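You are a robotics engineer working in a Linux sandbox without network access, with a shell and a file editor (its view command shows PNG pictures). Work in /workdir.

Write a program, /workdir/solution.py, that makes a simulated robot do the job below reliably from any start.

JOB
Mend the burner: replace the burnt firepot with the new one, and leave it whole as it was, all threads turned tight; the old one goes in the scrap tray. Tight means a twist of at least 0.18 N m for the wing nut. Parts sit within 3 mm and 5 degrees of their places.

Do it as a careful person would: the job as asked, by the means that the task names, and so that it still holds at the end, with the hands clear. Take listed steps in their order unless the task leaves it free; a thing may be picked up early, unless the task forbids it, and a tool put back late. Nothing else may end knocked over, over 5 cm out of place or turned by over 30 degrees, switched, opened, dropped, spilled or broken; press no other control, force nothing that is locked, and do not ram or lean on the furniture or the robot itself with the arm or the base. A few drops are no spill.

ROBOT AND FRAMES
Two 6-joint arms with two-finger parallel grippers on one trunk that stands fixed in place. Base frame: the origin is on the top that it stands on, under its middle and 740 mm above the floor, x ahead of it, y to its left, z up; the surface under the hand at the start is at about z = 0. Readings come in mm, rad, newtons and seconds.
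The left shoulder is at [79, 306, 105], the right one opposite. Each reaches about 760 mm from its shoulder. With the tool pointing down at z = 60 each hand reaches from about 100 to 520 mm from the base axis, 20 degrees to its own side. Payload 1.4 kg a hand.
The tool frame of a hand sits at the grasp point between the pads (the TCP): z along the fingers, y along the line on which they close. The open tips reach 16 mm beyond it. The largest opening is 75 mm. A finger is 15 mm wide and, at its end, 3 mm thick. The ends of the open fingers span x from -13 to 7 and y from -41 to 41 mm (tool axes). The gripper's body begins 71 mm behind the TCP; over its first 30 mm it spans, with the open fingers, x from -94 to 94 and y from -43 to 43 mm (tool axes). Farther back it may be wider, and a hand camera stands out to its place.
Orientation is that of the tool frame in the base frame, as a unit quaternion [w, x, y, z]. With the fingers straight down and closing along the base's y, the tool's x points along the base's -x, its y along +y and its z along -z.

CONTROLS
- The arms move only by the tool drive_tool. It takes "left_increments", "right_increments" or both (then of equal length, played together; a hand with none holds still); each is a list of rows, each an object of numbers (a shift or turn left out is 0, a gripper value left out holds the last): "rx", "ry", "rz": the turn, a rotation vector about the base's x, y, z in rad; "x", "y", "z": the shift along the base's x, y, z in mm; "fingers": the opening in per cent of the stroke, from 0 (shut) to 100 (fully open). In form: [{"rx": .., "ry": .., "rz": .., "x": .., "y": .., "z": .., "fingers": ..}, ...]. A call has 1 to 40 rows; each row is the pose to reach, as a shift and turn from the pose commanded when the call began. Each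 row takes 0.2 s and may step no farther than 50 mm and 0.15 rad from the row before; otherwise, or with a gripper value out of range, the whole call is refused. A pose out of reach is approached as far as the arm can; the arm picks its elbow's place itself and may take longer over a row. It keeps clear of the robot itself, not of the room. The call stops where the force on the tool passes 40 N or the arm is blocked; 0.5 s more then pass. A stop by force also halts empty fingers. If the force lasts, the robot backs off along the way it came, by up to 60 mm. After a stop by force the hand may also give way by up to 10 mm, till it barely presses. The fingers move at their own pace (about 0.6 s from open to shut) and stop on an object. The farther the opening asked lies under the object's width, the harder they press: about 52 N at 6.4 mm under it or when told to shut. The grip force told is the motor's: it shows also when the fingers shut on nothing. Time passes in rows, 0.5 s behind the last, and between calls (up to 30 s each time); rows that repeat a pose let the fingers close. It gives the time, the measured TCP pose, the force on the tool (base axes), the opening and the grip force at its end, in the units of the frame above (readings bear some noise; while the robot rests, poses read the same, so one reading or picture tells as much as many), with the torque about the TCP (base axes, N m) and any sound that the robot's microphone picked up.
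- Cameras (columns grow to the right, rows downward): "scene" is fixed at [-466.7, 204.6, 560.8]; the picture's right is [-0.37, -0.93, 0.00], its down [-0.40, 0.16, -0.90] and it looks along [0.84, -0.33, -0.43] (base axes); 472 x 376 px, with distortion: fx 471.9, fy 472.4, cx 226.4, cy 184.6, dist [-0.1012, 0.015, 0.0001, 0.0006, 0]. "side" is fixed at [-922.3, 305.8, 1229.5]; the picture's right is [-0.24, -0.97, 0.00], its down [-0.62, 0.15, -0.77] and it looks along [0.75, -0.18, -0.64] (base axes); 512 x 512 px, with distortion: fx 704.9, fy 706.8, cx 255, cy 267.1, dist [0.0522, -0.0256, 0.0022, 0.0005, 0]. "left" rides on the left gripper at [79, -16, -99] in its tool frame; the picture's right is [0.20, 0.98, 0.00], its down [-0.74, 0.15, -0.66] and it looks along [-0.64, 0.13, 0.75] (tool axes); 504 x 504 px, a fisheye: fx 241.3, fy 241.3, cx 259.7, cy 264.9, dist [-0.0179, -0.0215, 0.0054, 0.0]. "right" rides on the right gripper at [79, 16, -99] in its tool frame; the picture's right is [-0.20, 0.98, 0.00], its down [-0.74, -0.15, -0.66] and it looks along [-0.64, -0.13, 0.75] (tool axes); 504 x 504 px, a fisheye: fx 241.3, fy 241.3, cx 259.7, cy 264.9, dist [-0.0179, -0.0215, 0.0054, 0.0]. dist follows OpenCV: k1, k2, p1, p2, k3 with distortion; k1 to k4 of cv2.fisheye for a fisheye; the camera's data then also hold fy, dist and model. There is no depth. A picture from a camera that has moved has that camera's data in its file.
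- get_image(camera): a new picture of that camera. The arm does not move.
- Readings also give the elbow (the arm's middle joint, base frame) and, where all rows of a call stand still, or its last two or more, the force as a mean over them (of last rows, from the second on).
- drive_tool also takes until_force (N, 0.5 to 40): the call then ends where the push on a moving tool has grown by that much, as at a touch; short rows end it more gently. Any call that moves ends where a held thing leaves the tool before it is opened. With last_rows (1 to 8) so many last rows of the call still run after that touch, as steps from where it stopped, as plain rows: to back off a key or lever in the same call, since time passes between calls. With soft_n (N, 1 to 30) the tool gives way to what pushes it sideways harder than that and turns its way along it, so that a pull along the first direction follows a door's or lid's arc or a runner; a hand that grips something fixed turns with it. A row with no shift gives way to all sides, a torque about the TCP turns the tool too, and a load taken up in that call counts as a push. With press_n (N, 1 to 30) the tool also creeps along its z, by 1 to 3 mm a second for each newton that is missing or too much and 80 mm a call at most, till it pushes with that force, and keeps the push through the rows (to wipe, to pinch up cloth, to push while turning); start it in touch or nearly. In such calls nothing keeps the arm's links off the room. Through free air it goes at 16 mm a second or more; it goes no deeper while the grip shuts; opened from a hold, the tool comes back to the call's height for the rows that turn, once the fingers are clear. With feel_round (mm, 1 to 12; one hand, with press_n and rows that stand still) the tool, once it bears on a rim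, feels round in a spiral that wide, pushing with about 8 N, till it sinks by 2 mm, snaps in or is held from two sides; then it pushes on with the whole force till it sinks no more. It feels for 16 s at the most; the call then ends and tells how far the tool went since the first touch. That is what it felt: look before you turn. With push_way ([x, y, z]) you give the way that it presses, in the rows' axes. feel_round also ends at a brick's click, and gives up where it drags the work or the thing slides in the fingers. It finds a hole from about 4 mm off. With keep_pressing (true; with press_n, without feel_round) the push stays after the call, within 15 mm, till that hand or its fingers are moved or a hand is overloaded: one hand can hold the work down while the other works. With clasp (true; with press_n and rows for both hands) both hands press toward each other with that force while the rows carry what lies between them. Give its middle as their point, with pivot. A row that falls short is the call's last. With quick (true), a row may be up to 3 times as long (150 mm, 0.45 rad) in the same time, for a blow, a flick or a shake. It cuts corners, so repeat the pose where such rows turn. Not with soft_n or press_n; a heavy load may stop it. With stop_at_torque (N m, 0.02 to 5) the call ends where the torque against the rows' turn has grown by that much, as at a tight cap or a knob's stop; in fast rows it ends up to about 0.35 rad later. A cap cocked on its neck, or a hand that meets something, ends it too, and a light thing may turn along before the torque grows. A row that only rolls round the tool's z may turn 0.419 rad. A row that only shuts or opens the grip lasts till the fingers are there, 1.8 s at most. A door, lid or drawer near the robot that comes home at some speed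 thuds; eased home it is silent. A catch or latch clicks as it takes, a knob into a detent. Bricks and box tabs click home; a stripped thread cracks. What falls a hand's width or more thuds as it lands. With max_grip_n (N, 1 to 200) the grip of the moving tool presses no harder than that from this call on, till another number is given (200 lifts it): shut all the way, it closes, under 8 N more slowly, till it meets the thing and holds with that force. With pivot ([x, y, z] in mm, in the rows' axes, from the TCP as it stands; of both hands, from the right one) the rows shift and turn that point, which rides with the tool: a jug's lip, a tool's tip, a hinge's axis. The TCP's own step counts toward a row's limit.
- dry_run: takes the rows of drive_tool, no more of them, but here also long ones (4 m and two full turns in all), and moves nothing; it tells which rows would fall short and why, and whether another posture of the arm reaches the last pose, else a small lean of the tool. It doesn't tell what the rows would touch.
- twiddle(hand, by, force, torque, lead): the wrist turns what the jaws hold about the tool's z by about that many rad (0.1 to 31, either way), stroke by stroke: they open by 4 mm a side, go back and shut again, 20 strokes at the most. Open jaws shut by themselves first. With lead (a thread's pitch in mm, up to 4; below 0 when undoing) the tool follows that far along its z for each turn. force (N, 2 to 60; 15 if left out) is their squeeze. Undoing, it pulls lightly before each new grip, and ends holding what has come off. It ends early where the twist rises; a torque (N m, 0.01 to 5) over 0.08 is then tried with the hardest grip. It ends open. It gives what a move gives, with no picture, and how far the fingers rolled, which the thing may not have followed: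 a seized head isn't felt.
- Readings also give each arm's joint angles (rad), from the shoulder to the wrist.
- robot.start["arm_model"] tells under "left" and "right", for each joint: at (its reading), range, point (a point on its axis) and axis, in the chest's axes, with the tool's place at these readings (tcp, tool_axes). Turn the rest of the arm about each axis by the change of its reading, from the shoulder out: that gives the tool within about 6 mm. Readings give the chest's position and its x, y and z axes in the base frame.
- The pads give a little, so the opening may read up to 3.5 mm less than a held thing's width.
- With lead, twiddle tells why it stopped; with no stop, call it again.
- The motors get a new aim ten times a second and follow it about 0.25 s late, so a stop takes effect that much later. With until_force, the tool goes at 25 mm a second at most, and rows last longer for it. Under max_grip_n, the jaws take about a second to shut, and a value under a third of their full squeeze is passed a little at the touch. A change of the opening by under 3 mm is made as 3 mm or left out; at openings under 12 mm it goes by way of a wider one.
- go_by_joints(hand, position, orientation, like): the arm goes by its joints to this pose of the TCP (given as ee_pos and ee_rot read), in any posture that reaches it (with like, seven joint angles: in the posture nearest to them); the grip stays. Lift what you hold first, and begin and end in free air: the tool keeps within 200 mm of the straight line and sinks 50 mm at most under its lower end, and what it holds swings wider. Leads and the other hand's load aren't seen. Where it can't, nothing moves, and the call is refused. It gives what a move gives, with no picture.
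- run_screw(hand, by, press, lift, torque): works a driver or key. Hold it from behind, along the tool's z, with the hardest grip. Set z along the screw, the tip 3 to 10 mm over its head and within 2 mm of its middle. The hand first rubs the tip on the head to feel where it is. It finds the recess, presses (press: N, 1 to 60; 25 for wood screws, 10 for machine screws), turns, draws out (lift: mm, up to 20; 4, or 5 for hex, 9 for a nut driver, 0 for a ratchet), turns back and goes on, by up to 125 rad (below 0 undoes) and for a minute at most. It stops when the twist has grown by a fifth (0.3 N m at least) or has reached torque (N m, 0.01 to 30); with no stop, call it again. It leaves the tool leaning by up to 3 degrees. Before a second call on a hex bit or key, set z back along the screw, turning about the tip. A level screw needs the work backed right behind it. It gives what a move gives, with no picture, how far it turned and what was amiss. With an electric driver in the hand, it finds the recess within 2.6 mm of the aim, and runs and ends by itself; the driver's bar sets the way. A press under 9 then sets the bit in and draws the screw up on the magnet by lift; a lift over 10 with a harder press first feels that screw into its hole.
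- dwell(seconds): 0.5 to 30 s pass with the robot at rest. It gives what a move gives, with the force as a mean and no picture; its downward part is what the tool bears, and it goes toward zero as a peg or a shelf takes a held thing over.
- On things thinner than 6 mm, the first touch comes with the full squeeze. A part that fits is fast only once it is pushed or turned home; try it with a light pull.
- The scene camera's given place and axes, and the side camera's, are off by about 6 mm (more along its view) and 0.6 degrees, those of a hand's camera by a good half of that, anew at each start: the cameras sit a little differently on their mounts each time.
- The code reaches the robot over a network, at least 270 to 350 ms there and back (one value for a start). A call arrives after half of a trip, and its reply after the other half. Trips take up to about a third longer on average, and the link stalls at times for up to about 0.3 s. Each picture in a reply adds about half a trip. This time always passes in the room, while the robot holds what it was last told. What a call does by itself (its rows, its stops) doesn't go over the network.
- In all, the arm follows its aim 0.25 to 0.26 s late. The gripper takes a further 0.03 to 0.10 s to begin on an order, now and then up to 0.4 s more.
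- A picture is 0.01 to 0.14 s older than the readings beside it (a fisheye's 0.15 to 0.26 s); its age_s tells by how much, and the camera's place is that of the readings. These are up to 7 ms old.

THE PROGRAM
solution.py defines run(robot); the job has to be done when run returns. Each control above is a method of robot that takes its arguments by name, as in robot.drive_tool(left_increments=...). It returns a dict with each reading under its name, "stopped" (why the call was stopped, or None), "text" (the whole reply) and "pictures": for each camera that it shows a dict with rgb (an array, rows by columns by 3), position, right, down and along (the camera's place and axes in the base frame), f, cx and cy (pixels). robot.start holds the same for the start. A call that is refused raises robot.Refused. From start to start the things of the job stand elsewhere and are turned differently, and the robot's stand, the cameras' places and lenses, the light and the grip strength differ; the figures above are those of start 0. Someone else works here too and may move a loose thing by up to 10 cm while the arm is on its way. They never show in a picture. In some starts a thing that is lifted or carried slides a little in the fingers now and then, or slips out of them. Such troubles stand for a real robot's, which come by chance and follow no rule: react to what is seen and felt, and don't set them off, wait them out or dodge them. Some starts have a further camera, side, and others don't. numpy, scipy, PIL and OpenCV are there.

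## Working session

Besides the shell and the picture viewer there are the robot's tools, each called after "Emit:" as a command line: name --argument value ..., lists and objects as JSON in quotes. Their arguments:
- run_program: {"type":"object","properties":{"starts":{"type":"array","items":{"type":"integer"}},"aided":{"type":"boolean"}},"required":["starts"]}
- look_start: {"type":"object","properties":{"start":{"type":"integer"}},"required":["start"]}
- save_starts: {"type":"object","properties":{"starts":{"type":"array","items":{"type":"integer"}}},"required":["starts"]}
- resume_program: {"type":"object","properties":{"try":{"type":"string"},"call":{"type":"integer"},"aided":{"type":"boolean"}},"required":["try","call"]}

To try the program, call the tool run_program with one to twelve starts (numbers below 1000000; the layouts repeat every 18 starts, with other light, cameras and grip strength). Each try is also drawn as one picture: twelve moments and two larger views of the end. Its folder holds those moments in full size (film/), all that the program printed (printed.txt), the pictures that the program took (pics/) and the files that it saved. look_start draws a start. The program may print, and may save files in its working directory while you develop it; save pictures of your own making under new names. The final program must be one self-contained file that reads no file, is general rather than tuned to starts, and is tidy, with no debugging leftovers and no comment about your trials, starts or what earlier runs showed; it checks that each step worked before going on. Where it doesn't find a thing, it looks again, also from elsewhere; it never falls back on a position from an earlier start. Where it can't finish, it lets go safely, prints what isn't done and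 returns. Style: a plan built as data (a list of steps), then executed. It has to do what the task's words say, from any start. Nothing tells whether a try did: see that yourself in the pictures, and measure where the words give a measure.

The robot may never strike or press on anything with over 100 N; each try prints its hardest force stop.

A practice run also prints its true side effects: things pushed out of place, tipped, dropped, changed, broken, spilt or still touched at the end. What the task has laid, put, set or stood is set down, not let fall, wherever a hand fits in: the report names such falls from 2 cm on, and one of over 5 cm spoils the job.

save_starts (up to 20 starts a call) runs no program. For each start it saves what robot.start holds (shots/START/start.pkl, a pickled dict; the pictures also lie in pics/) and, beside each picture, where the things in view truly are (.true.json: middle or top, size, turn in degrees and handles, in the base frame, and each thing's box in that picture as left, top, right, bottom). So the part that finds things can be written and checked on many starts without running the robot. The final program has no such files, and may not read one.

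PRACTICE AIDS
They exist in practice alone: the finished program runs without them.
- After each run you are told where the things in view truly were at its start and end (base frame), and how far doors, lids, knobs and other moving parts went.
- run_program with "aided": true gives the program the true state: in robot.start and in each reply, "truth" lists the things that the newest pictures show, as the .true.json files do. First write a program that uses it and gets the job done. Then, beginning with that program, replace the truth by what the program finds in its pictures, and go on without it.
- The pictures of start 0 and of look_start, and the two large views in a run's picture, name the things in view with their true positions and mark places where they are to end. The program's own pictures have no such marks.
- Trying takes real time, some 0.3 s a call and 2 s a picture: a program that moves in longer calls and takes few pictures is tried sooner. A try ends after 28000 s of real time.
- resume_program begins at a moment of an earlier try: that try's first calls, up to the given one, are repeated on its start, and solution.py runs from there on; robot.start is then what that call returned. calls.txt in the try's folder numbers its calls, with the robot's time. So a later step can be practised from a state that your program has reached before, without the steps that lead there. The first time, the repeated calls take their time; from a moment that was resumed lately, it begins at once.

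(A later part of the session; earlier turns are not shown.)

```bash
cd /workdir; cat src/f_*.py
```

```text
# ---------------------------------------------------------------- the things and the ways to hold them

# Where the pads meet and the line on which they close, in the thing's frame; the gap that the thing gives there;
# the opening that clears it; the tool's leans about that line, in degrees. A mere pinch has only gap and opening.
Hold = namedtuple("Hold", "point across width opening leans")

# A way to lie: the thing's tilt about its x and y, its hold then, and the tilt from which it rolls on toward standing.
Lie = namedtuple("Lie", "tilt hold release")

# The tool's pose in a thing's frame, with the hold that it makes.
Grasp = namedtuple("Grasp", "pose hold")

TWIST = np.radians(15)
STEEP = (0, 12, 24, 32, 36, 39, 42, 45)
POT_WALLS = Hold((0, 0, 44), (0, 1, 0), 53.7, 75, (0, 8, 16, 24, 33, 42, 50, 55, 59, 62))
POT_LIES = [Lie((0, 0), POT_WALLS, None),
            Lie((81, 0), Hold((0, 19, 30), (0, 0, 1), 60, 75, (0, 12, 24)), (26, 0)),
            Lie((0, 81), POT_WALLS, (0, 10)),
            Lie((0, 180), POT_WALLS, (0, 100))]
BAR_LIES = [Lie((0, 0), Hold((0, 0, 13.5), (0, 1, 0), 25.5, 53, (0, 8, 16, 24)), None),
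            Lie((97, 0), Hold((0, 4, 10), (0, 0, 1), 20, 34, (0, 12, 24)), (45, 0)),
            Lie((180, 0), Hold((0, 0, 1), (0, 1, 0), 27.5, 41, (0, 12, 24)), (122, 0))]
NUT_WINGS = Hold((0, 0, 15.5), (1, 0, 0), 37, 54, STEEP)
NUT_LIES = [Lie((0, 0), Hold((0, 0, 8.3), (np.sin(TWIST), np.cos(TWIST), 0), 13.5, 41, (0, 4, 8, 12, 16)), None),
            Lie((90, 0), NUT_WINGS, (12, 0)),
            Lie((116, 0), NUT_WINGS, (28, 0)),
            Lie((180, 0), NUT_WINGS, (116, 0))]


def tilted(tilt):
    return turn(np.radians([*tilt, 0]))


class Thing:
    """Something that lies about, or is carried by a holder: a hand or another thing.

    patch is the length, width and height of the top by which it is picked out from the table; top is the
    height at which things can lie on it. A part also has its ways to lie, standing first, the rise by which
    the fingers clear it, and its weight beside a firepot's."""

    def __init__(self, name, shape, belief, patch=None, lies=(), rise=0.0, weight=0.0, top=0.0, red=False, margin=0.0):
        self.name, self.shape, self.belief, self.patch, self.lies = name, shape, belief, patch, lies
        self.rise, self.weight, self.top, self.red, self.margin = rise, weight, top, red, margin
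        self.part = belief.add(np.zeros(6))
        self.corners = np.vstack(shape.corners)
        self.low, self.high = self.corners.min(0), self.corners.max(0)
        self.middle = (self.low + self.high) / 2
        sides = [np.linspace(a, b, int((b - a) / 24) + 2) for a, b in zip(self.low + 2, self.high - 2)]
        self.points = np.array(list(itertools.product(*sides)))
        self.looks = []
        self.lie, self.width = (lies[0], lies[0].hold.width) if lies else (None, None)
        self.set(None, np.eye(4))
        self.found = False

    def set(self, holder, pose, shift=0.0, tilt=0.0):
        """Note that it now has this pose in the holder's frame (None: the base's), give or take mm and degrees."""
        self.holder, self.found, self.seen_from = holder, True, None
        self.anchor = frame(PAD * UP if isinstance(holder, Hand) else pose[:3, 3])
        self.offset = inv(self.anchor) @ pose
        self.slack = np.sqrt(np.diag(doubt(shift, tilt)))
        self.belief.fade(self.part, 0.0, self.slack)

    def lose(self):
        """Keep its pose only as the last one known."""
        self.set(None, self.pose)
        self.found = False

    def loosen(self, shift, tilt):
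        """Grow less sure of its pose, along and about the holder's axes."""
        self.belief.loosen(self.part, doubt(shift, tilt))

    def pose_at(self, mean):
        pose = nudged(self.anchor, mean[self.part]) @ self.offset
        return self.holder.pose_at(mean) @ pose if self.holder else pose

    @property
    def pose(self):
        return self.pose_at(self.belief.mean)

    @property
    def local(self):
        """Its pose in the frame of its holder."""
        return nudged(self.anchor, self.belief.mean[self.part]) @ self.offset

    @property
    def place(self):
        return carry(self.pose, self.middle)

    @property
    def known(self):
        return self.holder.known if isinstance(self.holder, Thing) else self.found

    @property
    def held(self):
        return isinstance(self.holder, Hand)

    @property
    def standing(self):
        return not self.lies or self.lie is self.lies[0]

    @property
    def grasp(self):
        """The grasp by which a hand holds it."""
        return Grasp(inv(self.local), self.lie.hold)

    def resting(self, tilt):
        """Its pose at this tilt, touching the table under the origin."""
        axes = tilted(tilt)
        return frame([*-(axes @ self.middle)[:2], -(self.corners @ axes[2]).min()], axes)

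    def grasps(self, lie):
        """The grasps, each with a cost, for this way to lie; the fingertips keep off what it lies on."""
        hold, up = lie.hold, tilted(lie.tilt)[2]
        leans = np.radians(np.unique(np.r_[hold.leans, np.negative(hold.leans)]))
        for across, lean in itertools.product(np.outer([1, -1], hold.across), leans):
            along = turn(across * lean) @ unit(across * (up @ across) - up)
            for shift in (0, -22, 22) if hold is POT_WALLS and abs(lean) > 0.9 else (0,):
                pose = frame(hold.point - PAD * along + [shift, 0, 0], np.c_[np.cross(across, along), across, along])
                tips = carry(pose, finger_balls(hold.opening)[:, :3]) @ up
                lift = max((self.corners @ up).min() + 0.8 - tips.min(), 0)
                if lift < 6:
                    yield 3.5 * abs(lean) / leans[-1] + abs(shift) / 10, Grasp(frame(lift * up) @ pose, hold)

    def pinches(self):
        """Grasps from above, each with a cost, that shut on whatever part of it lies between the fingers."""
        pose = self.pose
        for yaw, lean, shift in itertools.product(np.arange(12) * np.pi / 6, (0, -0.35, 0.35, -0.7, 0.7), (0, -0.55, 0.55)):
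            tool = frame(carry(pose, self.middle + [shift * self.high[0], 0, 0]),
                         spin(yaw_of(pose) + yaw) @ turn([0, lean, 0]) @ DOWN)
            edges = carry(inv(tool) @ pose, self.shape.edges[:, :3])
            edges = edges[np.abs(edges[:, 0]) < 9]
            low, high = edges.min(0), edges.max(0)
            width = high[1] - low[1]
            if width < STROKE - 10:
                tool = tool @ frame([0, low[1] + width / 2, min(high[2], low[2] + 25) - 16])
                tips = carry(tool, finger_balls(width)[:, :3])[:, 2].min()
                tool = raised(tool, max(carry(pose, self.corners)[:, 2].min() + 0.8 - tips, 0))
                yield (2 * abs(lean) + 5 * abs(shift) + 3 * abs(np.sin(2 * yaw)),
                       Grasp(inv(pose) @ tool, Hold(None, None, width, width + 10, None)))

    def load(self, offset):
        """Balls that cover it in the tool's frame."""
        return np.c_[carry(offset, self.points), np.full(len(self.points), 3.0)]

    def distance(self, points):
        """About how far these points lie from it."""
        local = carry(inv(self.pose), points).astype(np.float32)
        outside = np.linalg.norm(np.maximum(np.maximum(self.low - local, local - self.high), 0), axis=-1)
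        close = outside < 110
        inner = [(local[close] @ planes[:, :3].T + planes[:, 3]).max(-1) for planes in self.shape.solids]
        outside[close] = np.where(outside[close] > 0, np.maximum(np.min(inner, 0), outside[close]), np.min(inner, 0))
        return outside - self.margin


# ---------------------------------------------------------------- the room between the things

def high_posture(swing, roll=0.0, shoulder=-0.1):
    """The hand well above all things, leaning outward."""
    return np.array([swing, shoulder, -0.55 - shoulder, -0.08, 0.0, roll])


def over_table(tool, opening):
    """How far the gripper's body, and the fingers, keep off the table at this pose."""
    return [(carry(tool, balls[:, :3])[:, 2] - balls[:, 3]).min()
            for balls in (ARM_BALLS[ARM_BALLS[:, 0] == 6, 1:], finger_balls(opening))]


class Room:
    """Finds ways for the arms past the things and past each other."""

    def __init__(self, hands, things):
        self.hands, self.things = hands, things
        self.random = np.random.default_rng(0)

    def other(self, hand):
        return self.hands[hand is self.hands[0]]

    def rest(self, hand):
        return high_posture(0.15 * np.sign(hand.linkage.foot[1, 3]), shoulder=-0.35)

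    def obstacles(self, but=()):
        return [thing for thing in self.things if thing.known and not thing.held and thing not in but]

    def gaps(self, hand, middles, radii, things, parked=True):
        """How far each ball of a hand keeps from these things, from the other arm and from its own."""
        other = self.other(hand)
        theirs, sizes = (part[1:len(ARM_BALLS) + 4:2] for part in other.balls(self.rest(other) if parked else other.angles))
        gaps = (np.linalg.norm(middles[..., None, :] - theirs, axis=-1) - sizes).min(-1) - 25
        for thing in things:
            gaps[..., 2:] = np.minimum(gaps[..., 2:], thing.distance(middles[..., 2:, :]))
        own = np.linalg.norm(middles[..., 13:, None, :] - middles[..., None, :4, :], axis=-1) - radii[:4]
        gaps[..., 13:] = np.minimum(gaps[..., 13:], own.min(-1))
        return gaps - radii

    def clearance(self, hand, angles, parked=True):
        """At each posture, the least gap to anything, and the least height over the table."""
        middles, radii = hand.balls(angles, load=hand.burden)
        heights = (middles[..., 2:, 2] - radii[2:]).min(-1)
        return np.minimum(self.gaps(hand, middles, radii, self.obstacles(), parked).min(-1), heights), heights

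    def effort(self, hand, poses, opening, thing, support=None, load=None):
        """How awkward it is to work on a thing at these tool poses; infinite where one is out of reach or blocked.

        The fingers may come close to the table, to the support and to what is on that."""
        postures, room = [], np.inf
        for pose in poses:
            angles, left = hand.solve(pose)
            if left < 0.015:
                return np.inf
            postures.append(angles)
            room = min(room, left)
        near = [other for other in self.obstacles([thing]) if support and support in (other, other.holder)]
        middles, radii = hand.balls(np.array(postures), opening, load)
        wide = self.gaps(hand, middles, radii, self.obstacles(near + [thing])).min(0)
        close = np.min([middles[..., 2]] + [other.distance(middles) for other in near], (0, 1)) - radii
        arm, fingers = slice(2, len(ARM_BALLS)), slice(len(ARM_BALLS), len(ARM_BALLS) + 2 * len(FINGER_BALLS))
        gap, rub = min(wide.min(), close[arm].min()), -1.5 - min(wide[fingers].min(), close[fingers].min())
        if gap < -8 or rub > 3:
            return np.inf
        return 25 * max(0.1 - room, 0) + (max(22 - gap, 0) / 9) ** 2 + 5 * max(rub, 0)

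    def way(self, hand, goal, parked=True):
        """Postures from here to the goal, joined by even turns of the joints, and the least gap on the way."""
        origin = hand.angles
        shares = np.linspace(0, 1, 17)[1:, None]

        def judge(vias):
            ends = np.concatenate([np.tile(origin, (len(vias), 1, 1)), vias, np.tile(goal, (len(vias), 1, 1))], 1)
            steps = np.diff(ends, axis=1)
            gaps, heights = self.clearance(hand, ends[:, :-1, None] + steps[:, :, None] * shares, parked)
            lengths = np.linalg.norm(steps * [350, 350, 300, 220, 150, 80], axis=-1)
            risks = (np.maximum(28 - gaps, 0) / 9) ** 3 + np.maximum(75 - heights, 0) / 30
            risks += bool(hand.load) * np.maximum(heights - 130, 0) / 40
            costs = (lengths * (1 + risks.mean(-1))).sum(-1)
            best = costs.argmin()
            return vias[best], costs[best], gaps[best].min()

        def lifted(angles, height):
            return hand.solve(hand.leaning(raised(hand.pose_at(hand.belief.mean, angles), height)))[0]

        direct = np.linspace(origin, goal, 4)[1:3]
        seeds = [direct] + [[lifted(origin, a), lifted(goal, b)] for a, b in itertools.product((15, 50, 120), repeat=2)]
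        seeds += [[high_posture(q[0], q[5], shoulder) for q in (origin, goal)] for shoulder in (-0.1, -0.5)]
        limits = hand.linkage.low + 0.04, hand.linkage.high - 0.04
        vias, cost, gap = judge(np.clip(seeds, *limits))
        enough = min(20, self.clearance(hand, np.array([origin, goal]), parked)[0].min() - 1)
        for spread in (0.3, 0.2, 0.2, 0.1, 0.1, 0.05):
            if gap > enough:
                break
            tries = vias + self.random.normal(0, spread, (40, 2, 6)) * self.random.random((40, 2, 1)) * [1, 1, 1, 1, 0.6, 2]
            tries[0] = vias
            vias, cost, gap = judge(np.clip(tries, *limits))
        if gap < min(0, enough) - 6:
            raise Trouble("there is no free way for the %s arm" % hand.side)
        return ([] if np.abs(vias - direct).max() < 0.03 else list(vias)) + [goal], gap

    def travel(self, hand, goal, opening=None, parked=True):
        """Move a hand to a posture, after the other one has gone to its rest."""
        if parked:
            self.settle(self.other(hand))
        if opening is not None and abs(opening - hand.opening) > 1:
            hand.grip(opening)
        postures = self.way(hand, goal, parked)[0]
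        pace = (26.0, 0.14) if hand.load else (42.0, 0.25)
        goals = [g for a, b in zip([hand.angles] + postures, postures) for g in hand.arc(a, b, *pace)]
        hand.go(goals, quick=hand.load is None)

    def settle(self, hand):
        """Bring a hand to its rest."""
        if np.abs(hand.angles - self.rest(hand)).max() > 0.08:
            self.travel(hand, self.rest(hand), parked=False)
```

```bash
cd /workdir; cat src/g_*.py
```

```text
# ---------------------------------------------------------------- finding the things

TABLE_SPAN, CELL = np.array([[0.0, -760.0], [920.0, 760.0]]), 8.0
LOOKS = (36, 32, 18, 8)


def ramp(values, zero, one):
    return np.clip((values - zero) / (one - zero), 0, 1)


def colours(picture):
    """For each pixel, how much it looks like the yellow table and like the red tray; and its look beside the table's.

    A look is a cell in the space of two hues, brightness and texture."""
    if not hasattr(picture, "classes"):
        r, g, b = np.moveaxis(np.log(cv2.GaussianBlur(picture.rgb.astype(np.float32), (0, 0), 0.9) + 6), -1, 0)
        warm, yellow = r - g, g - b
        likely = (warm > 0) & (warm < 0.4) & (yellow > 0.25) & (g > 4)
        w, y, lit = [np.median(v[likely]) for v in (warm, yellow, g)] if likely.sum() > 500 else (0.2, 0.5, 5.0)
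        table = ramp(yellow, 0.5 * y, 0.7 * y) * ramp(abs(warm - w), 0.25, 0.15) * ramp(g - lit, -1.5, -1.1)
        texture = cv2.GaussianBlur(np.hypot(*np.gradient(g)), (0, 0), 1.5)
        looks = np.array([(warm - w + 0.8) / 0.06, (yellow - y + 1.2) / 0.08, (g - lit + 3.4) / 0.25,
                          np.log(texture / 0.008 + 1e-6) / 0.45])
        picture.classes = np.dstack([table, ramp(warm - w, 0.3, 0.45)]).astype(np.float32)
        picture.looks = np.ravel_multi_index(looks.astype(int), LOOKS, "clip")
    return picture.classes, picture.looks


def likeness(picture, part):
    """For each pixel, how much more its look goes with the part than with the picture at large.

    Texture counts only for a small part, which has it all over."""
    def spread(looks):
        counts = np.bincount(looks, minlength=np.prod(LOOKS)).reshape(LOOKS)
        return ndimage.gaussian_filter(counts / len(looks), [0.9] * 3 + [0.9 if part.high[0] < 25 else 8])

    present = colours(picture)[1]
    own, usual = spread(np.concatenate(part.looks)), spread(present[picture.inside(np.dstack(np.indices(present.shape)[::-1]))])
    return (own / (own + 3 * usual + 2e-6)).astype(np.float32).ravel()[present]


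def colours_at(picture, camera, points):
    """The two colour classes at points of the base frame, and whether the points are in the picture."""
    pixels = picture.pixels(carry(inv(camera), points))
    table, red = np.moveaxis(sample(colours(picture)[0], pixels), -1, 0)
    return table, red, picture.inside(pixels)


def plane(span, step, height=0.0):
    """A grid of points over a span of x and y."""
    axes = [np.arange(low, high + step / 2, step) for low, high in zip(*span)]
    return np.stack(np.meshgrid(*axes, [height], indexing="ij"), -1)[:, :, 0]


def stencil(length, width, yaw, step, reach, middle=(0, 0)):
    """A turned rectangle on a grid of this step, with soft edges."""
    reach = step * np.ceil(reach / step)
    local = plane([(-reach, -reach), (reach, reach)], step) @ spin(yaw)
    beyond = (np.abs(local[..., :2] - middle) - [length / 2, width / 2]).max(-1)
    return ramp(beyond, step / 2, -step / 2).astype(np.float32)


def mean_under(layer, weights):
    return cv2.filter2D(layer.astype(np.float32), -1, weights / weights.sum(), borderType=cv2.BORDER_CONSTANT)


def stands_out(picture, thing, pose, screens):
    """How well the thing's top shows at this pose in the camera's frame, with the table all round it."""
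    length, width, height = thing.patch
    border = 8 + 0.15 * width
    top = plane(np.outer([-0.4, 0.4], [length, width]), width / 6, height).reshape(-1, 3)
    edge = Shape(border)
    for z in (0, height):
        edge.loop(ring(length + 2 * border, width + 2 * border, border, z, 1))
    eye = inv(pose)[:3, 3]
    around = edge.edges[~thing.shape.hides(eye, 3 * edge.edges[:, :3] - 2 * eye, border / 2), :3]
    points = carry(pose, np.vstack([top, around]))
    table, red, shown = colours_at(picture, np.eye(4), points)
    right = np.r_[(red if thing.red else 1 - table)[:len(top)], table[len(top):]]
    right = np.where(shown & unhidden(points, screens), right, 0.5)
    return right[:len(top)].mean() * right[len(top):].sum() / max(len(around), 1)


def patches(picture, camera, thing, span):
    """Poses on the table at which the picture shows a patch of about the thing's size amid bare table."""
    length, width, height = thing.patch
    step, border = np.clip(width / 10, 2.5, 8), 8 + 0.15 * width
    top = plane(span, step, height)
    table, red, shown = colours_at(picture, camera, top)
    below, _, shown_below = colours_at(picture, camera, top * [1, 1, 0])
    inner = np.where(shown, red if thing.red else 1 - table, 0.4)
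    outer = np.maximum(np.where(shown, table, 0.4), 0.7 * below * shown_below)
    yaws = np.arange(0, np.pi, np.pi / 18 if length > width else np.pi)
    scores = []
    for yaw in yaws:
        own, near, far = (stencil(length + k * border, width + k * border, yaw, step, 0.7 * length + 2 * border)
                          for k in (-0.2, 0.6, 2.6))
        scores.append(mean_under(inner, own) * mean_under(outer, far - near))
    best = cv2.GaussianBlur(np.max(scores, 0), (0, 0), 1)
    peaks = np.argwhere((best == cv2.dilate(best, np.ones((9, 9)))) & (best > 0.4))
    peaks = sorted(map(tuple, peaks), key=lambda cell: -best[cell])[:30]
    return [flat(*top[cell][:2], yaws[np.argmax([score[cell] for score in scores])]) for cell in peaks]


def on_map(chart, points):
    """The values of a chart of the table at points of the base frame."""
    cells = (points[..., 1::-1] - TABLE_SPAN[0, ::-1]) / CELL
    return sample(np.pad(chart.astype(np.float32), 1), cells + 1)


def bare_table(views):
    """A chart of where some of the views, each a picture and its camera's pose, show the table itself."""
    cells = plane(TABLE_SPAN, CELL)
    seen = [colours_at(picture, camera, cells) for picture, camera in views]
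    return np.max([cv2.morphologyEx(table * shown, cv2.MORPH_OPEN, np.ones((3, 3))) for table, _, shown in seen], 0)


def leaflet_pose(views, bare):
    """Where a leaflet best explains what is hidden of the table, and how well."""
    top = np.zeros(bare.shape, np.uint8)
    cv2.fillConvexPoly(top, cv2.convexHull(np.argwhere(bare > 0.5)[:, ::-1].astype(np.int32)), 1)
    card = np.linspace(*LEAFLET_CARD, 11)[1::2]
    layers = np.zeros((len(card),) + bare.shape)
    for (picture, camera), (layer, (_, height)) in itertools.product(views, zip(layers, card)):
        eye, points = camera[:3, 3], plane(TABLE_SPAN, CELL, height)
        table, _, shown = colours_at(picture, camera, points)
        behind = on_map(top, eye + (points - eye) * eye[2] / max(eye[2] - height, 1))
        layer += shown * ((1 - table) * behind - 2 * table) / len(views)
    length, width = LEAFLET_FOOT
    yaws = np.arange(0, 2 * np.pi, np.pi / 72)
    scores = []
    for yaw in yaws:
        foot, wider = (stencil(length + more, width + more, yaw, CELL, 290) for more in (0, 50))
        scores.append(mean_under(bare, wider - foot) - 4 * mean_under(bare, foot) + 0.2 * sum(
            mean_under(layer, stencil(length, CELL, yaw, CELL, 240, (0, y))) for layer, (y, _) in zip(layers, card)))
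    k, i, j = np.unravel_index(np.argmax(scores), np.shape(scores))
    return flat(*(TABLE_SPAN[0] + CELL * np.array([i, j])), yaws[k]), scores[k][i, j]


def filling(thing, count, random):
    """Points strewn through a thing."""
    points = random.uniform(thing.low, thing.high, (20 * count, 3))
    inside = [(points @ planes[:, :3].T + planes[:, 3]).max(1) < 0 for planes in thing.shape.solids]
    return points[np.any(inside, 0)][:count]


def poses_in_cloud(thing, cloud, corner, step, random):
    """For each lie, level or askew, different poses at which a thing best fills a cloud of evidence, with their scores."""
    def score(axes, middles):
        cells = (middles[:, None] + body @ axes.transpose(0, 2, 1) - corner) / step
        return ndimage.map_coordinates(cloud, np.moveaxis(cells, -1, 0), order=1, cval=-0.4).mean(1)

    def turns(spread):
        return Rotation.from_rotvec(random.normal(0, spread, (count, 3)) * np.where(askew[:, None], 1, UP)).as_matrix()

    count, body = 2400, filling(thing, 70, random) - thing.middle
    askew = np.arange(count) % 2 == 1
    odds = np.maximum(ndimage.gaussian_filter(cloud, 0.2 * thing.high[1] / step + 0.5), 0).ravel() ** 4 + 1e-30
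    cells = random.choice(cloud.size, count, p=odds / odds.sum())
    middles = corner + step * np.transpose(np.unravel_index(cells, cloud.shape))
    lies = random.integers(len(thing.lies), size=count)
    axes = turns(0.3) @ [spin(random.uniform(0, 2 * np.pi)) @ tilted(thing.lies[i].tilt) for i in lies]
    scores = score(axes, middles)
    for spread in np.geomspace(1, 0.06, 50):
        tries = turns(0.003 * thing.high[0] * spread) @ axes, middles + random.normal(0, 0.3 * thing.high[0] * spread, (count, 3))
        new = score(*tries)
        better = new > scores
        axes[better], middles[better], scores[better] = tries[0][better], tries[1][better], new[better]
    found = []
    for kind in np.unique(2 * lies + askew):
        left = np.flatnonzero(2 * lies + askew == kind)
        found.append([])
        for _ in range(24):
            if len(left):
                i = left[scores[left].argmax()]
                found[-1].append((scores[i], frame(middles[i] - axes[i] @ thing.middle, axes[i])))
                turned = np.abs(np.einsum("nij,ij->nj", axes[left], axes[i]) * [1, 1, 0]).sum(1)
                turned += np.einsum("ni,i->n", axes[left, :, 2], axes[i, :, 2])
                left = left[(turned < 3 - (6 / thing.high[0]) ** 2) | (np.linalg.norm(middles[left] - middles[i], axis=1) > 15)]
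    return found


class Eyes:
    """Draws what is known of the things, and of the hands that look at them, out of pictures."""

    def __init__(self, belief, things):
        self.belief, self.things = belief, things
        self.random = np.random.default_rng(0)

    def scenery(self, picture, thing):
        """The thing's shape with the larger parts on it, and all else that may hide it."""
        shape, back = Shape().add(thing.shape), inv(picture.pose_at(self.belief.mean))
        screens = [(picture.fingers, inv(picture.hand.mount), 1.5)]
        for other in self.things:
            if other.holder is thing and other.patch[1] > 20:
                shape.add(other.shape, other.local)
            elif other is not thing and other.known:
                screens.append((other.shape, back @ other.pose, -0.3 if other is thing.holder else 1.0))
        return shape, screens

    def view(self, picture, thing):
        """The thing's expected pose in the camera's frame, and how that changes with the belief."""
        def pose_at(mean):
            return inv(picture.pose_at(mean)) @ thing.pose_at(mean)

        parts = np.r_[picture.hand.part, thing.part, thing.holder.part if isinstance(thing.holder, Thing) else []]
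        return pose_at(self.belief.mean), self.belief.slope(pose_at, parts.astype(int))

    def expected(self, picture, thing):
        """The best fit near the pose that the thing is believed to have."""
        guess, slope = self.view(picture, thing)
        cover = slope @ self.belief.cover @ slope.T
        spread = np.sqrt(np.diag(cover))
        shape, screens = self.scenery(picture, thing)
        reach = int(np.clip(6 + 700 * spread[:3].max() / norm(guess[:3, 3]), 8, 60))
        turns = np.arange(1, min(2 * spread[5], np.pi / 2) * thing.high[0] / 5 + 0.5) * 5 / thing.high[0]
        loose = 4 * cover + doubt(1.0, 0.5, thing.high * [0, 0, 0.7])
        guesses = [guess @ flat(0, 0, yaw) for yaw in np.r_[0, turns, -turns]]
        return locate(picture, shape, guesses, loose, screens, reach)

    def elsewhere(self, picture, thing):
        """The best fit among the patches that may be the thing: near its last place, if it had one."""
        camera = picture.pose_at(self.belief.mean)
        span = thing.pose[:2, 3] + np.outer([-1, 1], [150 + thing.high[0]] * 2) if thing.known else TABLE_SPAN
        shape, screens = self.scenery(picture, thing)
        poses = [inv(camera) @ pose for pose in patches(picture, camera, thing, span)]
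        scores = [stands_out(picture, thing, pose, screens) for pose in poses]
        turns = np.arange(0, np.pi, np.pi / 10) if thing.patch[0] == thing.patch[1] else [0, 0.08, -0.08]
        loose = doubt([12, 12, 10], [3, 3, 8], (0, 0, thing.patch[2]))
        fits = [locate(picture, shape, [poses[i] @ flat(0, 0, yaw) for yaw in turns], loose, screens, 8)
                for i in np.argsort(scores)[::-1][:3] if scores[i] > 0.45]
        for fit in fits:
            fit.colour = stands_out(picture, thing, fit.pose, screens)
        return max(fits, key=lambda fit: fit.merit * fit.colour, default=Fit(np.eye(4)))

    def learn(self, picture, thing, fit, rough=0.0):
        guess, slope = self.view(picture, thing)
        noise = 4 * fit.cover + doubt(0.1, 0.05, thing.high * [0, 0, 0.7])
        noise += doubt(rough, 0.2 * rough, inv(fit.pose)[:3, 3])
        self.belief.learn(slope, apart(guess, fit.pose), noise)

    def alike(self, picture, thing, fit):
        """The fit, or its like turned by half a turn, whichever is nearer to the thing's believed pose."""
        guess = self.view(picture, thing)[0]
        if abs(yaw_of(inv(guess) @ fit.pose)) > np.pi / 2:
            half = block_diag(spin(np.pi), spin(np.pi))
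            fit.pose, fit.cover = fit.pose @ flat(0, 0, np.pi), half @ fit.cover @ half
        return fit

    def agrees(self, picture, thing, fit):
        guess, slope = self.view(picture, thing)
        return self.belief.surprise(slope, apart(guess, fit.pose), 4 * fit.cover + doubt(3, 1.5)) < 25

    def adopt(self, picture, thing, fit, rough=0.0):
        """Take it that the thing stands on the table where this fit shows it."""
        pose = picture.pose_at(self.belief.mean) @ fit.pose
        thing.set(None, flat(*pose[:2, 3], yaw_of(pose)), (80, 80, 2.5), (0.3, 0.3, 20))
        self.learn(picture, thing, fit, rough)

    def discover(self, pictures, thing):
        """Search all these pictures for a thing; take the clearest sighting, then all that agree with it."""
        thing.found = False
        sightings = [(self.elsewhere(picture, thing), picture) for picture in pictures]
        for fit, picture in sorted(sightings, key=lambda sighting: -sighting[0].merit):
            if fit.share * fit.colour > 0.52:
                fit = self.alike(picture, thing, fit)
                if not thing.found:
                    self.adopt(picture, thing, fit, 2.0)
                elif self.agrees(picture, thing, fit):
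                    self.learn(picture, thing, fit, 2.0)
        return thing.found

    def see(self, picture, thing):
        """Correct what is known of a thing from a new picture; tells whether it shows there."""
        if thing.holder is None:
            place = picture.hand.tool[:3, 3]
            same = thing.seen_from is not None and thing.seen_from[0] is picture.hand
            far = min(norm(place - thing.seen_from[1]) / 250, 1) if same else 1
            thing.loosen(np.array([1, 1, 0]) * (0.15 + 3 * far), (0, 0, 0.1 + 0.6 * far))
            self.belief.fade(thing.part[2:5], np.exp(-far), thing.slack[2:5])
            thing.seen_from = picture.hand, place
        elif thing.holder is picture.hand:
            thing.loosen((0.3, 0.05, 0.3), (0.1, 1, 0.1))
        fit = self.expected(picture, thing)
        if fit.share < 0.62 and thing.holder is picture.hand:
            thing.loosen((2.5, 0.2, 2.5), (0.3, 6, 0.3))
            fit = max(fit, self.expected(picture, thing), key=lambda fit: fit.merit)
        elif fit.share < 0.62 and thing.holder is None and tilt_of(thing.pose) < 0.1:
            other = self.elsewhere(picture, thing)
            if other.share * other.colour > 0.42 and other.merit > 1.1 * fit.merit:
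                fit = self.alike(picture, thing, other)
                if not self.agrees(picture, thing, fit):
                    self.adopt(picture, thing, fit)
                    return True
        shows = fit.share > 0.42 and fit.count > 6 + 0.4 * thing.high[0]
        if shows:
            self.learn(picture, thing, fit)
            for part in self.things:
                if part.lies and thing in (part, part.holder):
                    self.note_looks(picture, part)
        return shows

    # -- parts that have fallen

    def note_looks(self, picture, part):
        points = carry(inv(picture.pose_at(self.belief.mean)) @ part.pose, filling(part, 150, self.random))
        pixels = picture.pixels(points[unhidden(points, self.scenery(picture, part)[1])])
        columns, rows = np.round(pixels[picture.inside(pixels)]).astype(int).T
        part.looks = [*part.looks[-12:], colours(picture)[1][rows, columns]]

    def evidence(self, pictures, part, points):
        """For each point, how much the pictures speak for the part being there."""
        total = np.zeros(len(points), np.float32)
        views = [carry(inv(picture.pose_at(self.belief.mean)), points) for picture in pictures]
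        pixels = [picture.pixels(view) for picture, view in zip(pictures, views)]
        likes = [sample(likeness(picture, part), spots) for picture, spots in zip(pictures, pixels)]
        likely = np.max(likes, 0) > 0.3
        for picture, view, spots, like in zip(pictures, views, pixels, likes):
            shown = picture.inside(spots)
            shown[shown & likely] = unhidden(view[shown & likely], self.scenery(picture, part)[1])
            total += shown * (like - 0.4)
        gaps = [np.linalg.norm(points[likely] - other.place, axis=1) - 22 if other.lies is NUT_LIES
                else other.distance(points[likely]) + other.margin
                for other in self.things if other.known and other is not part]
        total[np.flatnonzero(likely)[np.min(gaps, 0) < -1.5]] = -0.6 * len(pictures)
        return total / len(pictures)

    def fix_view(self, picture, mark):
        """Correct a picture's camera by a mark, if that is in view, and keep it so."""
        if picture.inside(picture.pixels(carry(self.view(picture, mark)[0], mark.middle))):
            self.see(picture, mark)
        camera = picture.pose_at(self.belief.mean)
        picture.pose_at = lambda mean: camera
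        return picture

    def at_rest(self, part, pose):
        """The lie nearest to a pose; the pose made level, unless the part leans on something; whether it could be so."""
        lie, pose = max(((lie, pose @ flat(0, 0, yaw)) for lie in part.lies for yaw in (0, np.pi)),
                        key=lambda both: tilted(both[0].tilt)[2] @ both[1][2, :3])
        others, middle = [other for other in self.things if other.known and other is not part], carry(pose, part.middle)
        level = max(other.top * (np.abs(carry(inv(other.pose), middle)[:2]) < other.high[:2]).all() for other in others)
        rest = part.resting(lie.tilt)
        rest = flat(*middle[:2], yaw_of(pose @ inv(rest)), level) @ rest
        level = tilt_of(pose @ inv(rest)) < 0.1 + 3 / part.high[0] and abs(carry(rest, part.middle)[2] - middle[2]) < 11
        leaning = min(other.distance(carry(pose, part.corners)).min() for other in others) < 7
        return lie, pose if leaning and not level else rest, leaning or level

    def track_down(self, pictures, part, reach):
        """Find a part within reach of its last place, however it lies: by its looks, then by its edges."""
        def fits(pose):
            return [locate(picture, part.shape, [inv(camera) @ pose], doubt(4, 3, part.middle), screen, 8, 1)
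                    for picture, camera, screen in zip(pictures, cameras, screens)]

        part.found = False
        step = max(reach / 70, 2.0)
        corner = np.r_[part.place[:2] - reach, -12.0]
        cells = np.moveaxis(np.indices((int(2 * reach / step),) * 2 + (int(156 / step),)), 0, -1)
        cloud = self.evidence(pictures, part, corner + step * cells.reshape(-1, 3)).reshape(cells.shape[:3])
        kinds = poses_in_cloud(part, cloud, corner, step, self.random)
        best = max(kind[0][0] for kind in kinds)
        guesses = [pose for kind in kinds for score, pose in kind if score > min(best - 0.15, kind[0][0] - 0.06)]
        cameras = [picture.pose_at(self.belief.mean) for picture in pictures]
        screens = [self.scenery(picture, part)[1] for picture in pictures]
        poses = []
        for picture, camera, screen in zip(pictures, cameras, screens):
            near = [inv(camera) @ pose for pose in guesses]
            poses += [camera @ fit.pose for fit in likely_fits(picture, part.shape, near, doubt(5, 8, part.middle), screen, 8, 8)]
        pose, seen = max(((pose, fits(pose)) for pose in poses), default=(None, []),
                         key=lambda both: sum(fit.merit for fit in both[1]) * (1 if self.at_rest(part, both[0])[2] else 0.7))
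        seen = [(picture, fit) for picture, fit in zip(pictures, seen) if fit.share > 0.42]
        if not seen or best + max(fit.share for _, fit in seen) < 0.55:
            return False
        part.set(None, pose, 15, 15)
        for picture, fit in seen:
            self.learn(picture, part, fit, 1.0)
        part.lie, pose, _ = self.at_rest(part, part.pose)
        part.set(None, pose, (9, 9, 2.5), 2.5)
        return True
```

```bash
cd /workdir; sed -n 1,340p src/h_*.py
```

```text
# ---------------------------------------------------------------- turning a nut

STROKE_OPENING, THREAD_START, TIGHT = 55.0, 93.3, 0.3


class Strokes:
    """A hand's half turns about a stud, between the tool's yaws low and high in the burner's frame."""

    def __init__(self, hand, seat, grasp, low):
        self.hand, self.seat, self.low, self.high = hand, seat, low, low + np.pi
        self.take(grasp)

    def take(self, grasp):
        self.grasp = flat(0, 0, -yaw_of(grasp @ frame(axes=DOWN))) @ grasp

    def pose(self, yaw, height):
        """The tool's pose at this yaw, with the nut's underside at this height."""
        return self.seat.support.pose @ flat(self.seat.x, 0, yaw, height) @ self.grasp

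    def sweep(self, yaws, heights, step):
        """Joint goals from the first yaw and height to the second, in turns of at most step."""
        shares = paced(int(abs(yaws[1] - yaws[0]) / step) + 2)
        return [self.hand.solve(self.pose(np.interp(k, (0, 1), yaws), np.interp(k, (0, 1), heights)))[0] for k in shares]

    def swing(self, yaws, height):
        """Open, and go round the nut for a new grip."""
        over = height + 3
        goals = self.sweep(yaws, (over, over), 0.38) + [self.hand.solve(self.pose(yaws[1], height))[0]]
        self.hand.go(goals, STROKE_OPENING, wait=1, quick=True)

    def comes_up(self, yaw, height):
        """Pull lightly; tells whether the nut comes along."""
        self.hand.go(self.sweep((yaw, yaw), (height, height + 10), 1), free=False)
        return self.hand.tool[2, 3] - self.pose(yaw, height)[2, 3] > 6


# ---------------------------------------------------------------- the job

# A place on a support: x and z there, the poses that fit with a cost for each, and the height at which a thing enters.
Seat = namedtuple("Seat", "support x z poses entry")

# A hand and a grasp with which something can be done, and what that costs.
Way = namedtuple("Way", "cost hand grasp")

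# Views over the table, as the arm's swing toward the middle and the hand's roll.
OVERVIEWS = ([(0, 1.92), (0.7, 1.92), (0.7, -1.92), (0, -1.92)],
             [(-0.6, 1.92), (0.35, 1.2), (1.1, 1.92), (1.1, -1.92), (0.35, -1.2), (-0.6, -1.92)])

# Shifts of the aim, in the thing's axes, for one try after another at a close fit.
PECKS = [(0, 0), (0, 0), (1.2, 0), (-1.2, 0), (0, 1.2), (0, -1.2), (2.4, 0), (-2.4, 0)]


def tray_poses():
    """Poses of a pot in the tray, each with a cost: in its middle, or else toward an end or a side."""
    foot, poses = ring(80, 44, 4, 0), []
    for yaw in np.radians(np.arange(0, 360, 15)):
        play = np.array([62, 47]) - 9 - (foot @ spin(yaw).T).max(0)[:2]
        for shift in np.array(list(itertools.product((0, -1, 1), repeat=2))) * play:
            if not shift.any() or play.min() > -3:
                poses.append((1.5 * abs(np.sin(yaw)) ** 0.5 + 10 * shift.any(), flat(*shift, yaw, TRAY_FLOOR)))
    return sorted(poses, key=first)


class Job:
    """The steps of the plan. Each starts from whatever state things are in, so it can be tried again."""

    def __init__(self, robot):
        belief = Belief()
        self.hands = [Hand(robot, side, belief) for side in ("left", "right")]
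        self.things = {thing.name: thing for thing in (
            Thing("burner", base_shape(), belief, (180, 104, BASE_TOP), top=BASE_TOP),
            Thing("old pot", pot_shape(), belief, (88, 52, POT_HEIGHT), POT_LIES, 38, 1.0),
            Thing("new pot", pot_shape(), belief, (88, 52, POT_HEIGHT), POT_LIES, 38, 1.0),
            Thing("bar", bar_shape(), belief, (164, 28, 5), BAR_LIES, 22, 0.7),
            Thing("first nut", nut_shape(), belief, (13, 13, 9), NUT_LIES, 22),
            Thing("second nut", nut_shape(), belief, (13, 13, 9), NUT_LIES, 22),
            Thing("tray", tray_shape(), belief, (130, 100, 22), top=TRAY_FLOOR, red=True),
            Thing("leaflet", leaflet_shape(), belief, margin=18),
            Thing("stand", stand_shape(), belief))}
        self.burner = burner = self.things["burner"]
        self.seats = {
            "pocket": Seat(burner, 0, POT_SEAT, [(0, flat(0, 0, yaw, POT_SEAT)) for yaw in (0, np.pi)], BASE_TOP - POT_SEAT),
            "pillars": Seat(burner, 0, BAR_SEAT, [(3 * yaw, flat(0, 0, yaw, BAR_SEAT)) for yaw in (0, np.pi)],
                            STUD_TOP - BAR_SEAT),
            "first stud": Seat(burner, -STUD_X, NUT_SEAT, None, STUD_TOP - NUT_SEAT),
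            "second stud": Seat(burner, STUD_X, NUT_SEAT, None, STUD_TOP - NUT_SEAT),
            "tray": Seat(self.things["tray"], 0, TRAY_FLOOR, tray_poses(), None)}
        for name, seat in (("old pot", "pocket"), ("bar", "pillars"), ("first nut", "first stud"),
                           ("second nut", "second stud")):
            self.things[name].set(burner, flat(self.seats[seat].x, 0, 0, self.seats[seat].z))
        self.things["stand"].set(None, np.eye(4))
        self.room = Room(self.hands, list(self.things.values()))
        self.eyes = Eyes(belief, list(self.things.values()))
        self.random = np.random.default_rng(0)
        self.free_table = None
        self.busy = None

    # -- looking

    def wake(self):
        """Draw the hands back from the things, and lift them."""
        for hand in self.hands:
            hand.find_mount(hand.frame_picture(hand.robot.start["pictures"][hand.side]))
            foot = hand.linkage.foot[:3, 3]
            away = 120 * unit((foot - hand.tool[:3, 3]) * [1, 1, 0]) + [0, 28 * np.sign(foot[1]), 30]
            hand.go(hand.line(frame(away) @ hand.tool))
        self.rest()

    def rest(self):
        for hand in self.hands:
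            self.room.settle(hand)

    def overview(self, views):
        pictures = []
        for hand, (swing, roll) in itertools.product(self.hands, views):
            self.room.travel(hand, high_posture(-swing * np.sign(hand.linkage.foot[1, 3]), roll))
            pictures.append(hand.look())
        return pictures

    def survey(self):
        """Find burner, tray, new pot and leaflet, and chart the free table."""
        pictures, wanted = [], [self.things[name] for name in ("burner", "tray", "new pot")]
        for views in OVERVIEWS:
            pictures += self.overview(views)
            wanted = [thing for thing in wanted if not self.eyes.discover(pictures, thing)]
            if not wanted:
                break
        else:
            raise Trouble("I can't find the " + " and the ".join(thing.name for thing in wanted))
        views = [(picture, picture.pose_at(self.eyes.belief.mean)) for picture in pictures]
        bare = bare_table(views)
        self.free_table = CELL * cv2.distanceTransform(np.pad(bare > 0.5, 1).astype(np.uint8), cv2.DIST_L2, 5)[1:-1, 1:-1]
        pose, score = leaflet_pose(views, bare)
        if score > 0.45:
            self.things["leaflet"].set(None, pose)

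    def watch(self, hand, *things):
        """Take a picture, and learn from it about these things and the hand's load; tells whether the last one shows."""
        if hand.load and not hand.holds(hand.load):
            raise Trouble("the %s has left the fingers" % hand.load.name)
        picture, shows = hand.look(), False
        for thing in filter(None, (hand.load, *things)):
            shows = self.eyes.see(picture, thing)
        return shows

    def viewpoints(self, hands, place, height):
        """Up to three postures of one of the hands, from which it sees a place from different sides."""
        def postures(hand):
            bearing = np.arctan2(*(place - hand.linkage.foot[:3, 3])[1::-1])
            for roll in np.array([1.7, 0, -1.7]) + self.random.uniform(-0.2, 0.2, 3):
                for more, back in ((0, 0), (30, 0), (30, 60), (70, 0), (70, 130), (120, 220)):
                    pose = frame(place + spin(bearing) @ [-back, 0, height + more], spin(bearing + roll) @ DOWN)
                    posture, room = hand.solve(hand.leaning(pose))
                    if room > 0.03 and self.room.clearance(hand, posture)[0] > 25:
                        yield posture, 5 - (more + back) / 100 - abs(np.pi - tilt_of(hand.linkage.tool(posture)))
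                        break

        views = {hand: list(postures(hand)) for hand in hands}
        hand = max(hands, key=lambda hand: sum(worth for _, worth in views[hand]) + (hand is self.busy))
        return [(hand, posture) for posture, _ in views[hand]]

    def pictures_of(self, place, height):
        """Pictures of a place from several sides, with the tool this high over it."""
        pictures = []
        for self.busy, posture in self.viewpoints(self.hands, place, height):
            self.room.travel(self.busy, posture, STROKE)
            pictures.append(self.eyes.fix_view(self.busy.look(), self.burner))
        return pictures

    def search(self, part):
        """Find a part that has fallen or isn't where it was, and see how it lies."""
        last = part.pose
        pictures = self.pictures_of(part.place * [1, 1, 0], 185)
        for reach in (200, 420):
            if self.eyes.track_down(pictures, part, reach):
                if self.eyes.track_down(self.pictures_of(part.place, 45 + part.rise), part, 50):
                    return
            part.set(None, last)
            part.lose()
            pictures += self.overview(OVERVIEWS[0]) if reach < 400 else []
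        raise Trouble("I can't find the " + part.name)

    def look_for(self, hand, thing):
        """Look from several sides round the last place of a thing that wasn't there."""
        for looker in [hand] + [other for other in self.hands if other is not hand and not hand.load]:
            for _, posture in self.viewpoints([looker], thing.place * [1, 1, 0], 185):
                self.room.travel(looker, posture)
                if self.watch(looker, thing):
                    return
        raise Trouble("I can't find the " + thing.name)

    def check(self, hand, thing):
        """See that a thing is in sight; else look for it, or note that it must be searched for."""
        if not self.watch(hand, thing):
            if thing.lies:
                thing.lose()
            else:
                self.recover()
                self.look_for(hand, thing)
            raise Trouble("the %s wasn't in sight" % thing.name)

    def come_to(self, hand, goal, thing, height, opening=None):
        """Bring a hand this far over goal(), a tool pose that goes with the thing, and see that the thing is there."""
        planned, self.busy = goal(), hand
        self.room.travel(hand, hand.solve(hand.leaning(raised(planned, height)))[0], opening)
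        self.check(hand, thing)
        if norm(goal()[:3, 3] - planned[:3, 3]) > 25 or hand.solve(goal())[1] < 0.005:
            raise Trouble("the %s isn't where it was" % thing.name)

    def aim(self, hand, goal, thing, within, looks=3, free=True):
        """Move to goal(), a tool pose that goes with the thing, and trim by pictures till it is this near."""
        for _ in range(looks):
            planned = goal()
            hand.reach(planned, within, free=free)
            self.check(hand, thing)
            if norm(goal()[:3, 3] - planned[:3, 3]) > 15:
                raise Trouble("the %s isn't where it was" % thing.name)
            if hand.miss(goal()) < 1.2 * within:
                return
        hand.reach(goal(), within, free=free)

    # -- choosing hands, grasps and places

    def effort(self, hand, thing, grasp, pose, support=None, held=False):
        """How awkward it is to take or leave a thing at this pose."""
        tool = pose @ grasp.pose
        return self.room.effort(hand, [tool, withdrawn(tool, thing.rise)], grasp.hold.opening, thing, support,
                                thing.load(inv(grasp.pose)) if held else None)

    def way_in(self, hand, thing, grasp, seat):
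        """The least effort with which this grasp serves a seat, and the pose or the strokes that go with it."""
        best = np.inf, None
        if seat.poses:
            for cost, pose in seat.poses:
                if cost < best[0]:
                    cost += self.effort(hand, thing, grasp, seat.support.pose @ pose, seat.support, True)
                    best = min(best, (cost, pose), key=first)
            return best
        outward = carry(seat.support.pose, [seat.x, 0, 0]) - hand.linkage.foot[:3, 3]
        low = np.arctan2(outward[1], outward[0]) - yaw_of(seat.support.pose) - np.pi / 2
        for shift in (0, -0.2, 0.2, -0.35, 0.35):
            if abs(shift) < best[0]:
                strokes = Strokes(hand, seat, grasp.pose, low + shift)
                poses = [strokes.pose(strokes.low + yaw, z) for yaw in np.linspace(0, np.pi, 9) for z in (seat.z, seat.z + 17)]
                cost = abs(shift) + self.room.effort(hand, poses, STROKE_OPENING, thing, seat.support)
                best = min(best, (cost, strokes), key=first)
        return best

    def ways(self, thing, lie, price=lambda hand, grasp: 0):
        """The ways to hold a thing that lies so, cheapest first, where price tells what comes on top."""
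        ways = [Way(cost + (hand is not self.busy) + price(hand, grasp), hand, grasp)
                for hand in self.hands for cost, grasp in thing.grasps(lie)]
        ways = sorted((way for way in ways if way.cost < np.inf), key=first)
        if not ways:
            raise Trouble("no hand reaches the place of the " + thing.name)
        return ways

    def ways_to(self, thing, seat):
        return self.ways(thing, thing.lies[0], lambda hand, grasp: self.way_in(hand, thing, grasp, seat)[0])

    def ways_to_tip(self, thing):
        """The ways to hold a lying thing with which it can be let go a step nearer to standing."""
        def price(_, grasp):
            body, fingers = over_table(thing.resting(thing.lie.release) @ grasp.pose, grasp.hold.opening)
            return (max(22 - body, 0) / 9) ** 2 + max(-fingers, 0) if body > 0 and fingers > -4.5 else np.inf

        return self.ways(thing, thing.lie, price)

    def best_pick(self, thing, ways, pose, support=None, bound=np.inf):
        """Of these ways, the one in which a thing at this pose is taken best."""
        best = Way(bound, None, None)
        for cost, hand, wide in ways:
            narrow = Grasp(wide.pose, wide.hold._replace(opening=wide.hold.width + 9))
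            for cost, grasp in ((cost, wide), (cost + 4, narrow)):
                if cost < best.cost:
                    best = min(best, Way(cost + self.effort(hand, thing, grasp, pose, support), hand, grasp), key=first)
        return best

    def free_spot(self, thing, tilt, onward=None):
        """A pose on the free table at which a held thing can be left at this tilt, and then be taken in an onward way."""
        hand, grasp, rest = thing.holder, thing.grasp, thing.resting(tilt)
        body, fingers = over_table(rest @ grasp.pose, grasp.hold.opening)
        if min(body, fingers) < -6.5:
            return None
        rest = raised(rest, max(-fingers, 0))
        size = np.ptp(carry(rest, thing.corners), axis=0)[:2]
        spots = plane([(120, -600), (620, 600)], 25).reshape(-1, 3)
        spots = spots[on_map(self.free_table, spots) > 30 + size.min() / 2]
        poses = np.array([flat(x, y, yaw) for x, y, _ in spots for yaw in np.arange(0, 2 * np.pi, np.pi / 6)])
        cover = plane([-size / 2, size / 2], size.min() / 2, 10).reshape(-1, 3)
        points = np.einsum("nij,kj->nki", poses[:, :3, :3], cover) + poses[:, None, :3, 3]
        gaps = [other.distance(points) for other in self.room.obstacles() if other.holder is None]
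        gaps = np.min(gaps + [on_map(self.free_table, points) + 15], 0).min(1)
        costs = np.linalg.norm(poses[:, :3, 3] - hand.tool[:3, 3], axis=1) / 200 + (np.maximum(100 - gaps, 0) / 35) ** 2
        best, least = None, np.inf
        for i in np.flatnonzero(gaps > 35)[np.argsort(costs[gaps > 35])]:
            if costs[i] + (onward[0].cost if onward else 0) > least:
                break
            cost = costs[i] + self.effort(hand, thing, grasp, poses[i] @ rest, held=True)
            if onward and cost < least:
                way = self.best_pick(thing, onward, poses[i] @ rest, bound=least - cost)
                cost += way.cost if way.hand else np.inf
            if cost < least:
                best, least = poses[i] @ rest, cost
        return best

    # -- taking and leaving

    def pick(self, thing, way):
        def goal():
            return thing.pose @ way.grasp.pose

        hand, hold, mark = way.hand, way.grasp.hold, thing.holder or thing
        self.come_to(hand, goal, mark, thing.rise + 35, hold.opening)
        self.aim(hand, lambda: withdrawn(goal(), thing.rise), mark, 1.8, looks=2)
        self.aim(hand, goal, mark, 1.1, looks=2, free=over_table(goal(), hold.opening)[1] > 6)
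        hand.grip(hold.width + 7)
        hand.grip(0)
        thing.width = hold.width if hold.leans else max(hand.gap, 4)
        if not hand.holds(thing):
            thing.lose()
            raise Trouble("the fingers missed the " + thing.name)
        self.taken(hand, thing, nudged(way.grasp.pose, apart(goal(), hand.tool) * [1, 0, 1, 0, 1, 0]))
        hand.rise(thing.rise, 8, free=False)
        self.watch(hand)
        hand.rise(25)

    def taken(self, hand, thing, grasp):
        thing.set(hand, inv(grasp), (1.0, 0.3, 1.0), (0.5, 1.5, 8 if thing.lie is NUT_LIES[0] else 0.5))
        hand.load = thing

    def leave(self, thing, place, support, spread):
        """Open, note where the thing now lies, with the tilt that it has at this place, and rise clear of it."""
        hand = thing.holder
        hand.let_go(np.clip(thing.width + 15, thing.lie.hold.opening, STROKE))
        pose = frame(thing.pose[:3, 3], spin(yaw_of(thing.pose @ inv(place))) @ place[:3, :3])
        thing.set(support, inv(support.pose) @ pose if support else pose, *spread)
        hand.rise(thing.rise + 10, 12)

    def set_down(self, thing, place, support=None):
```

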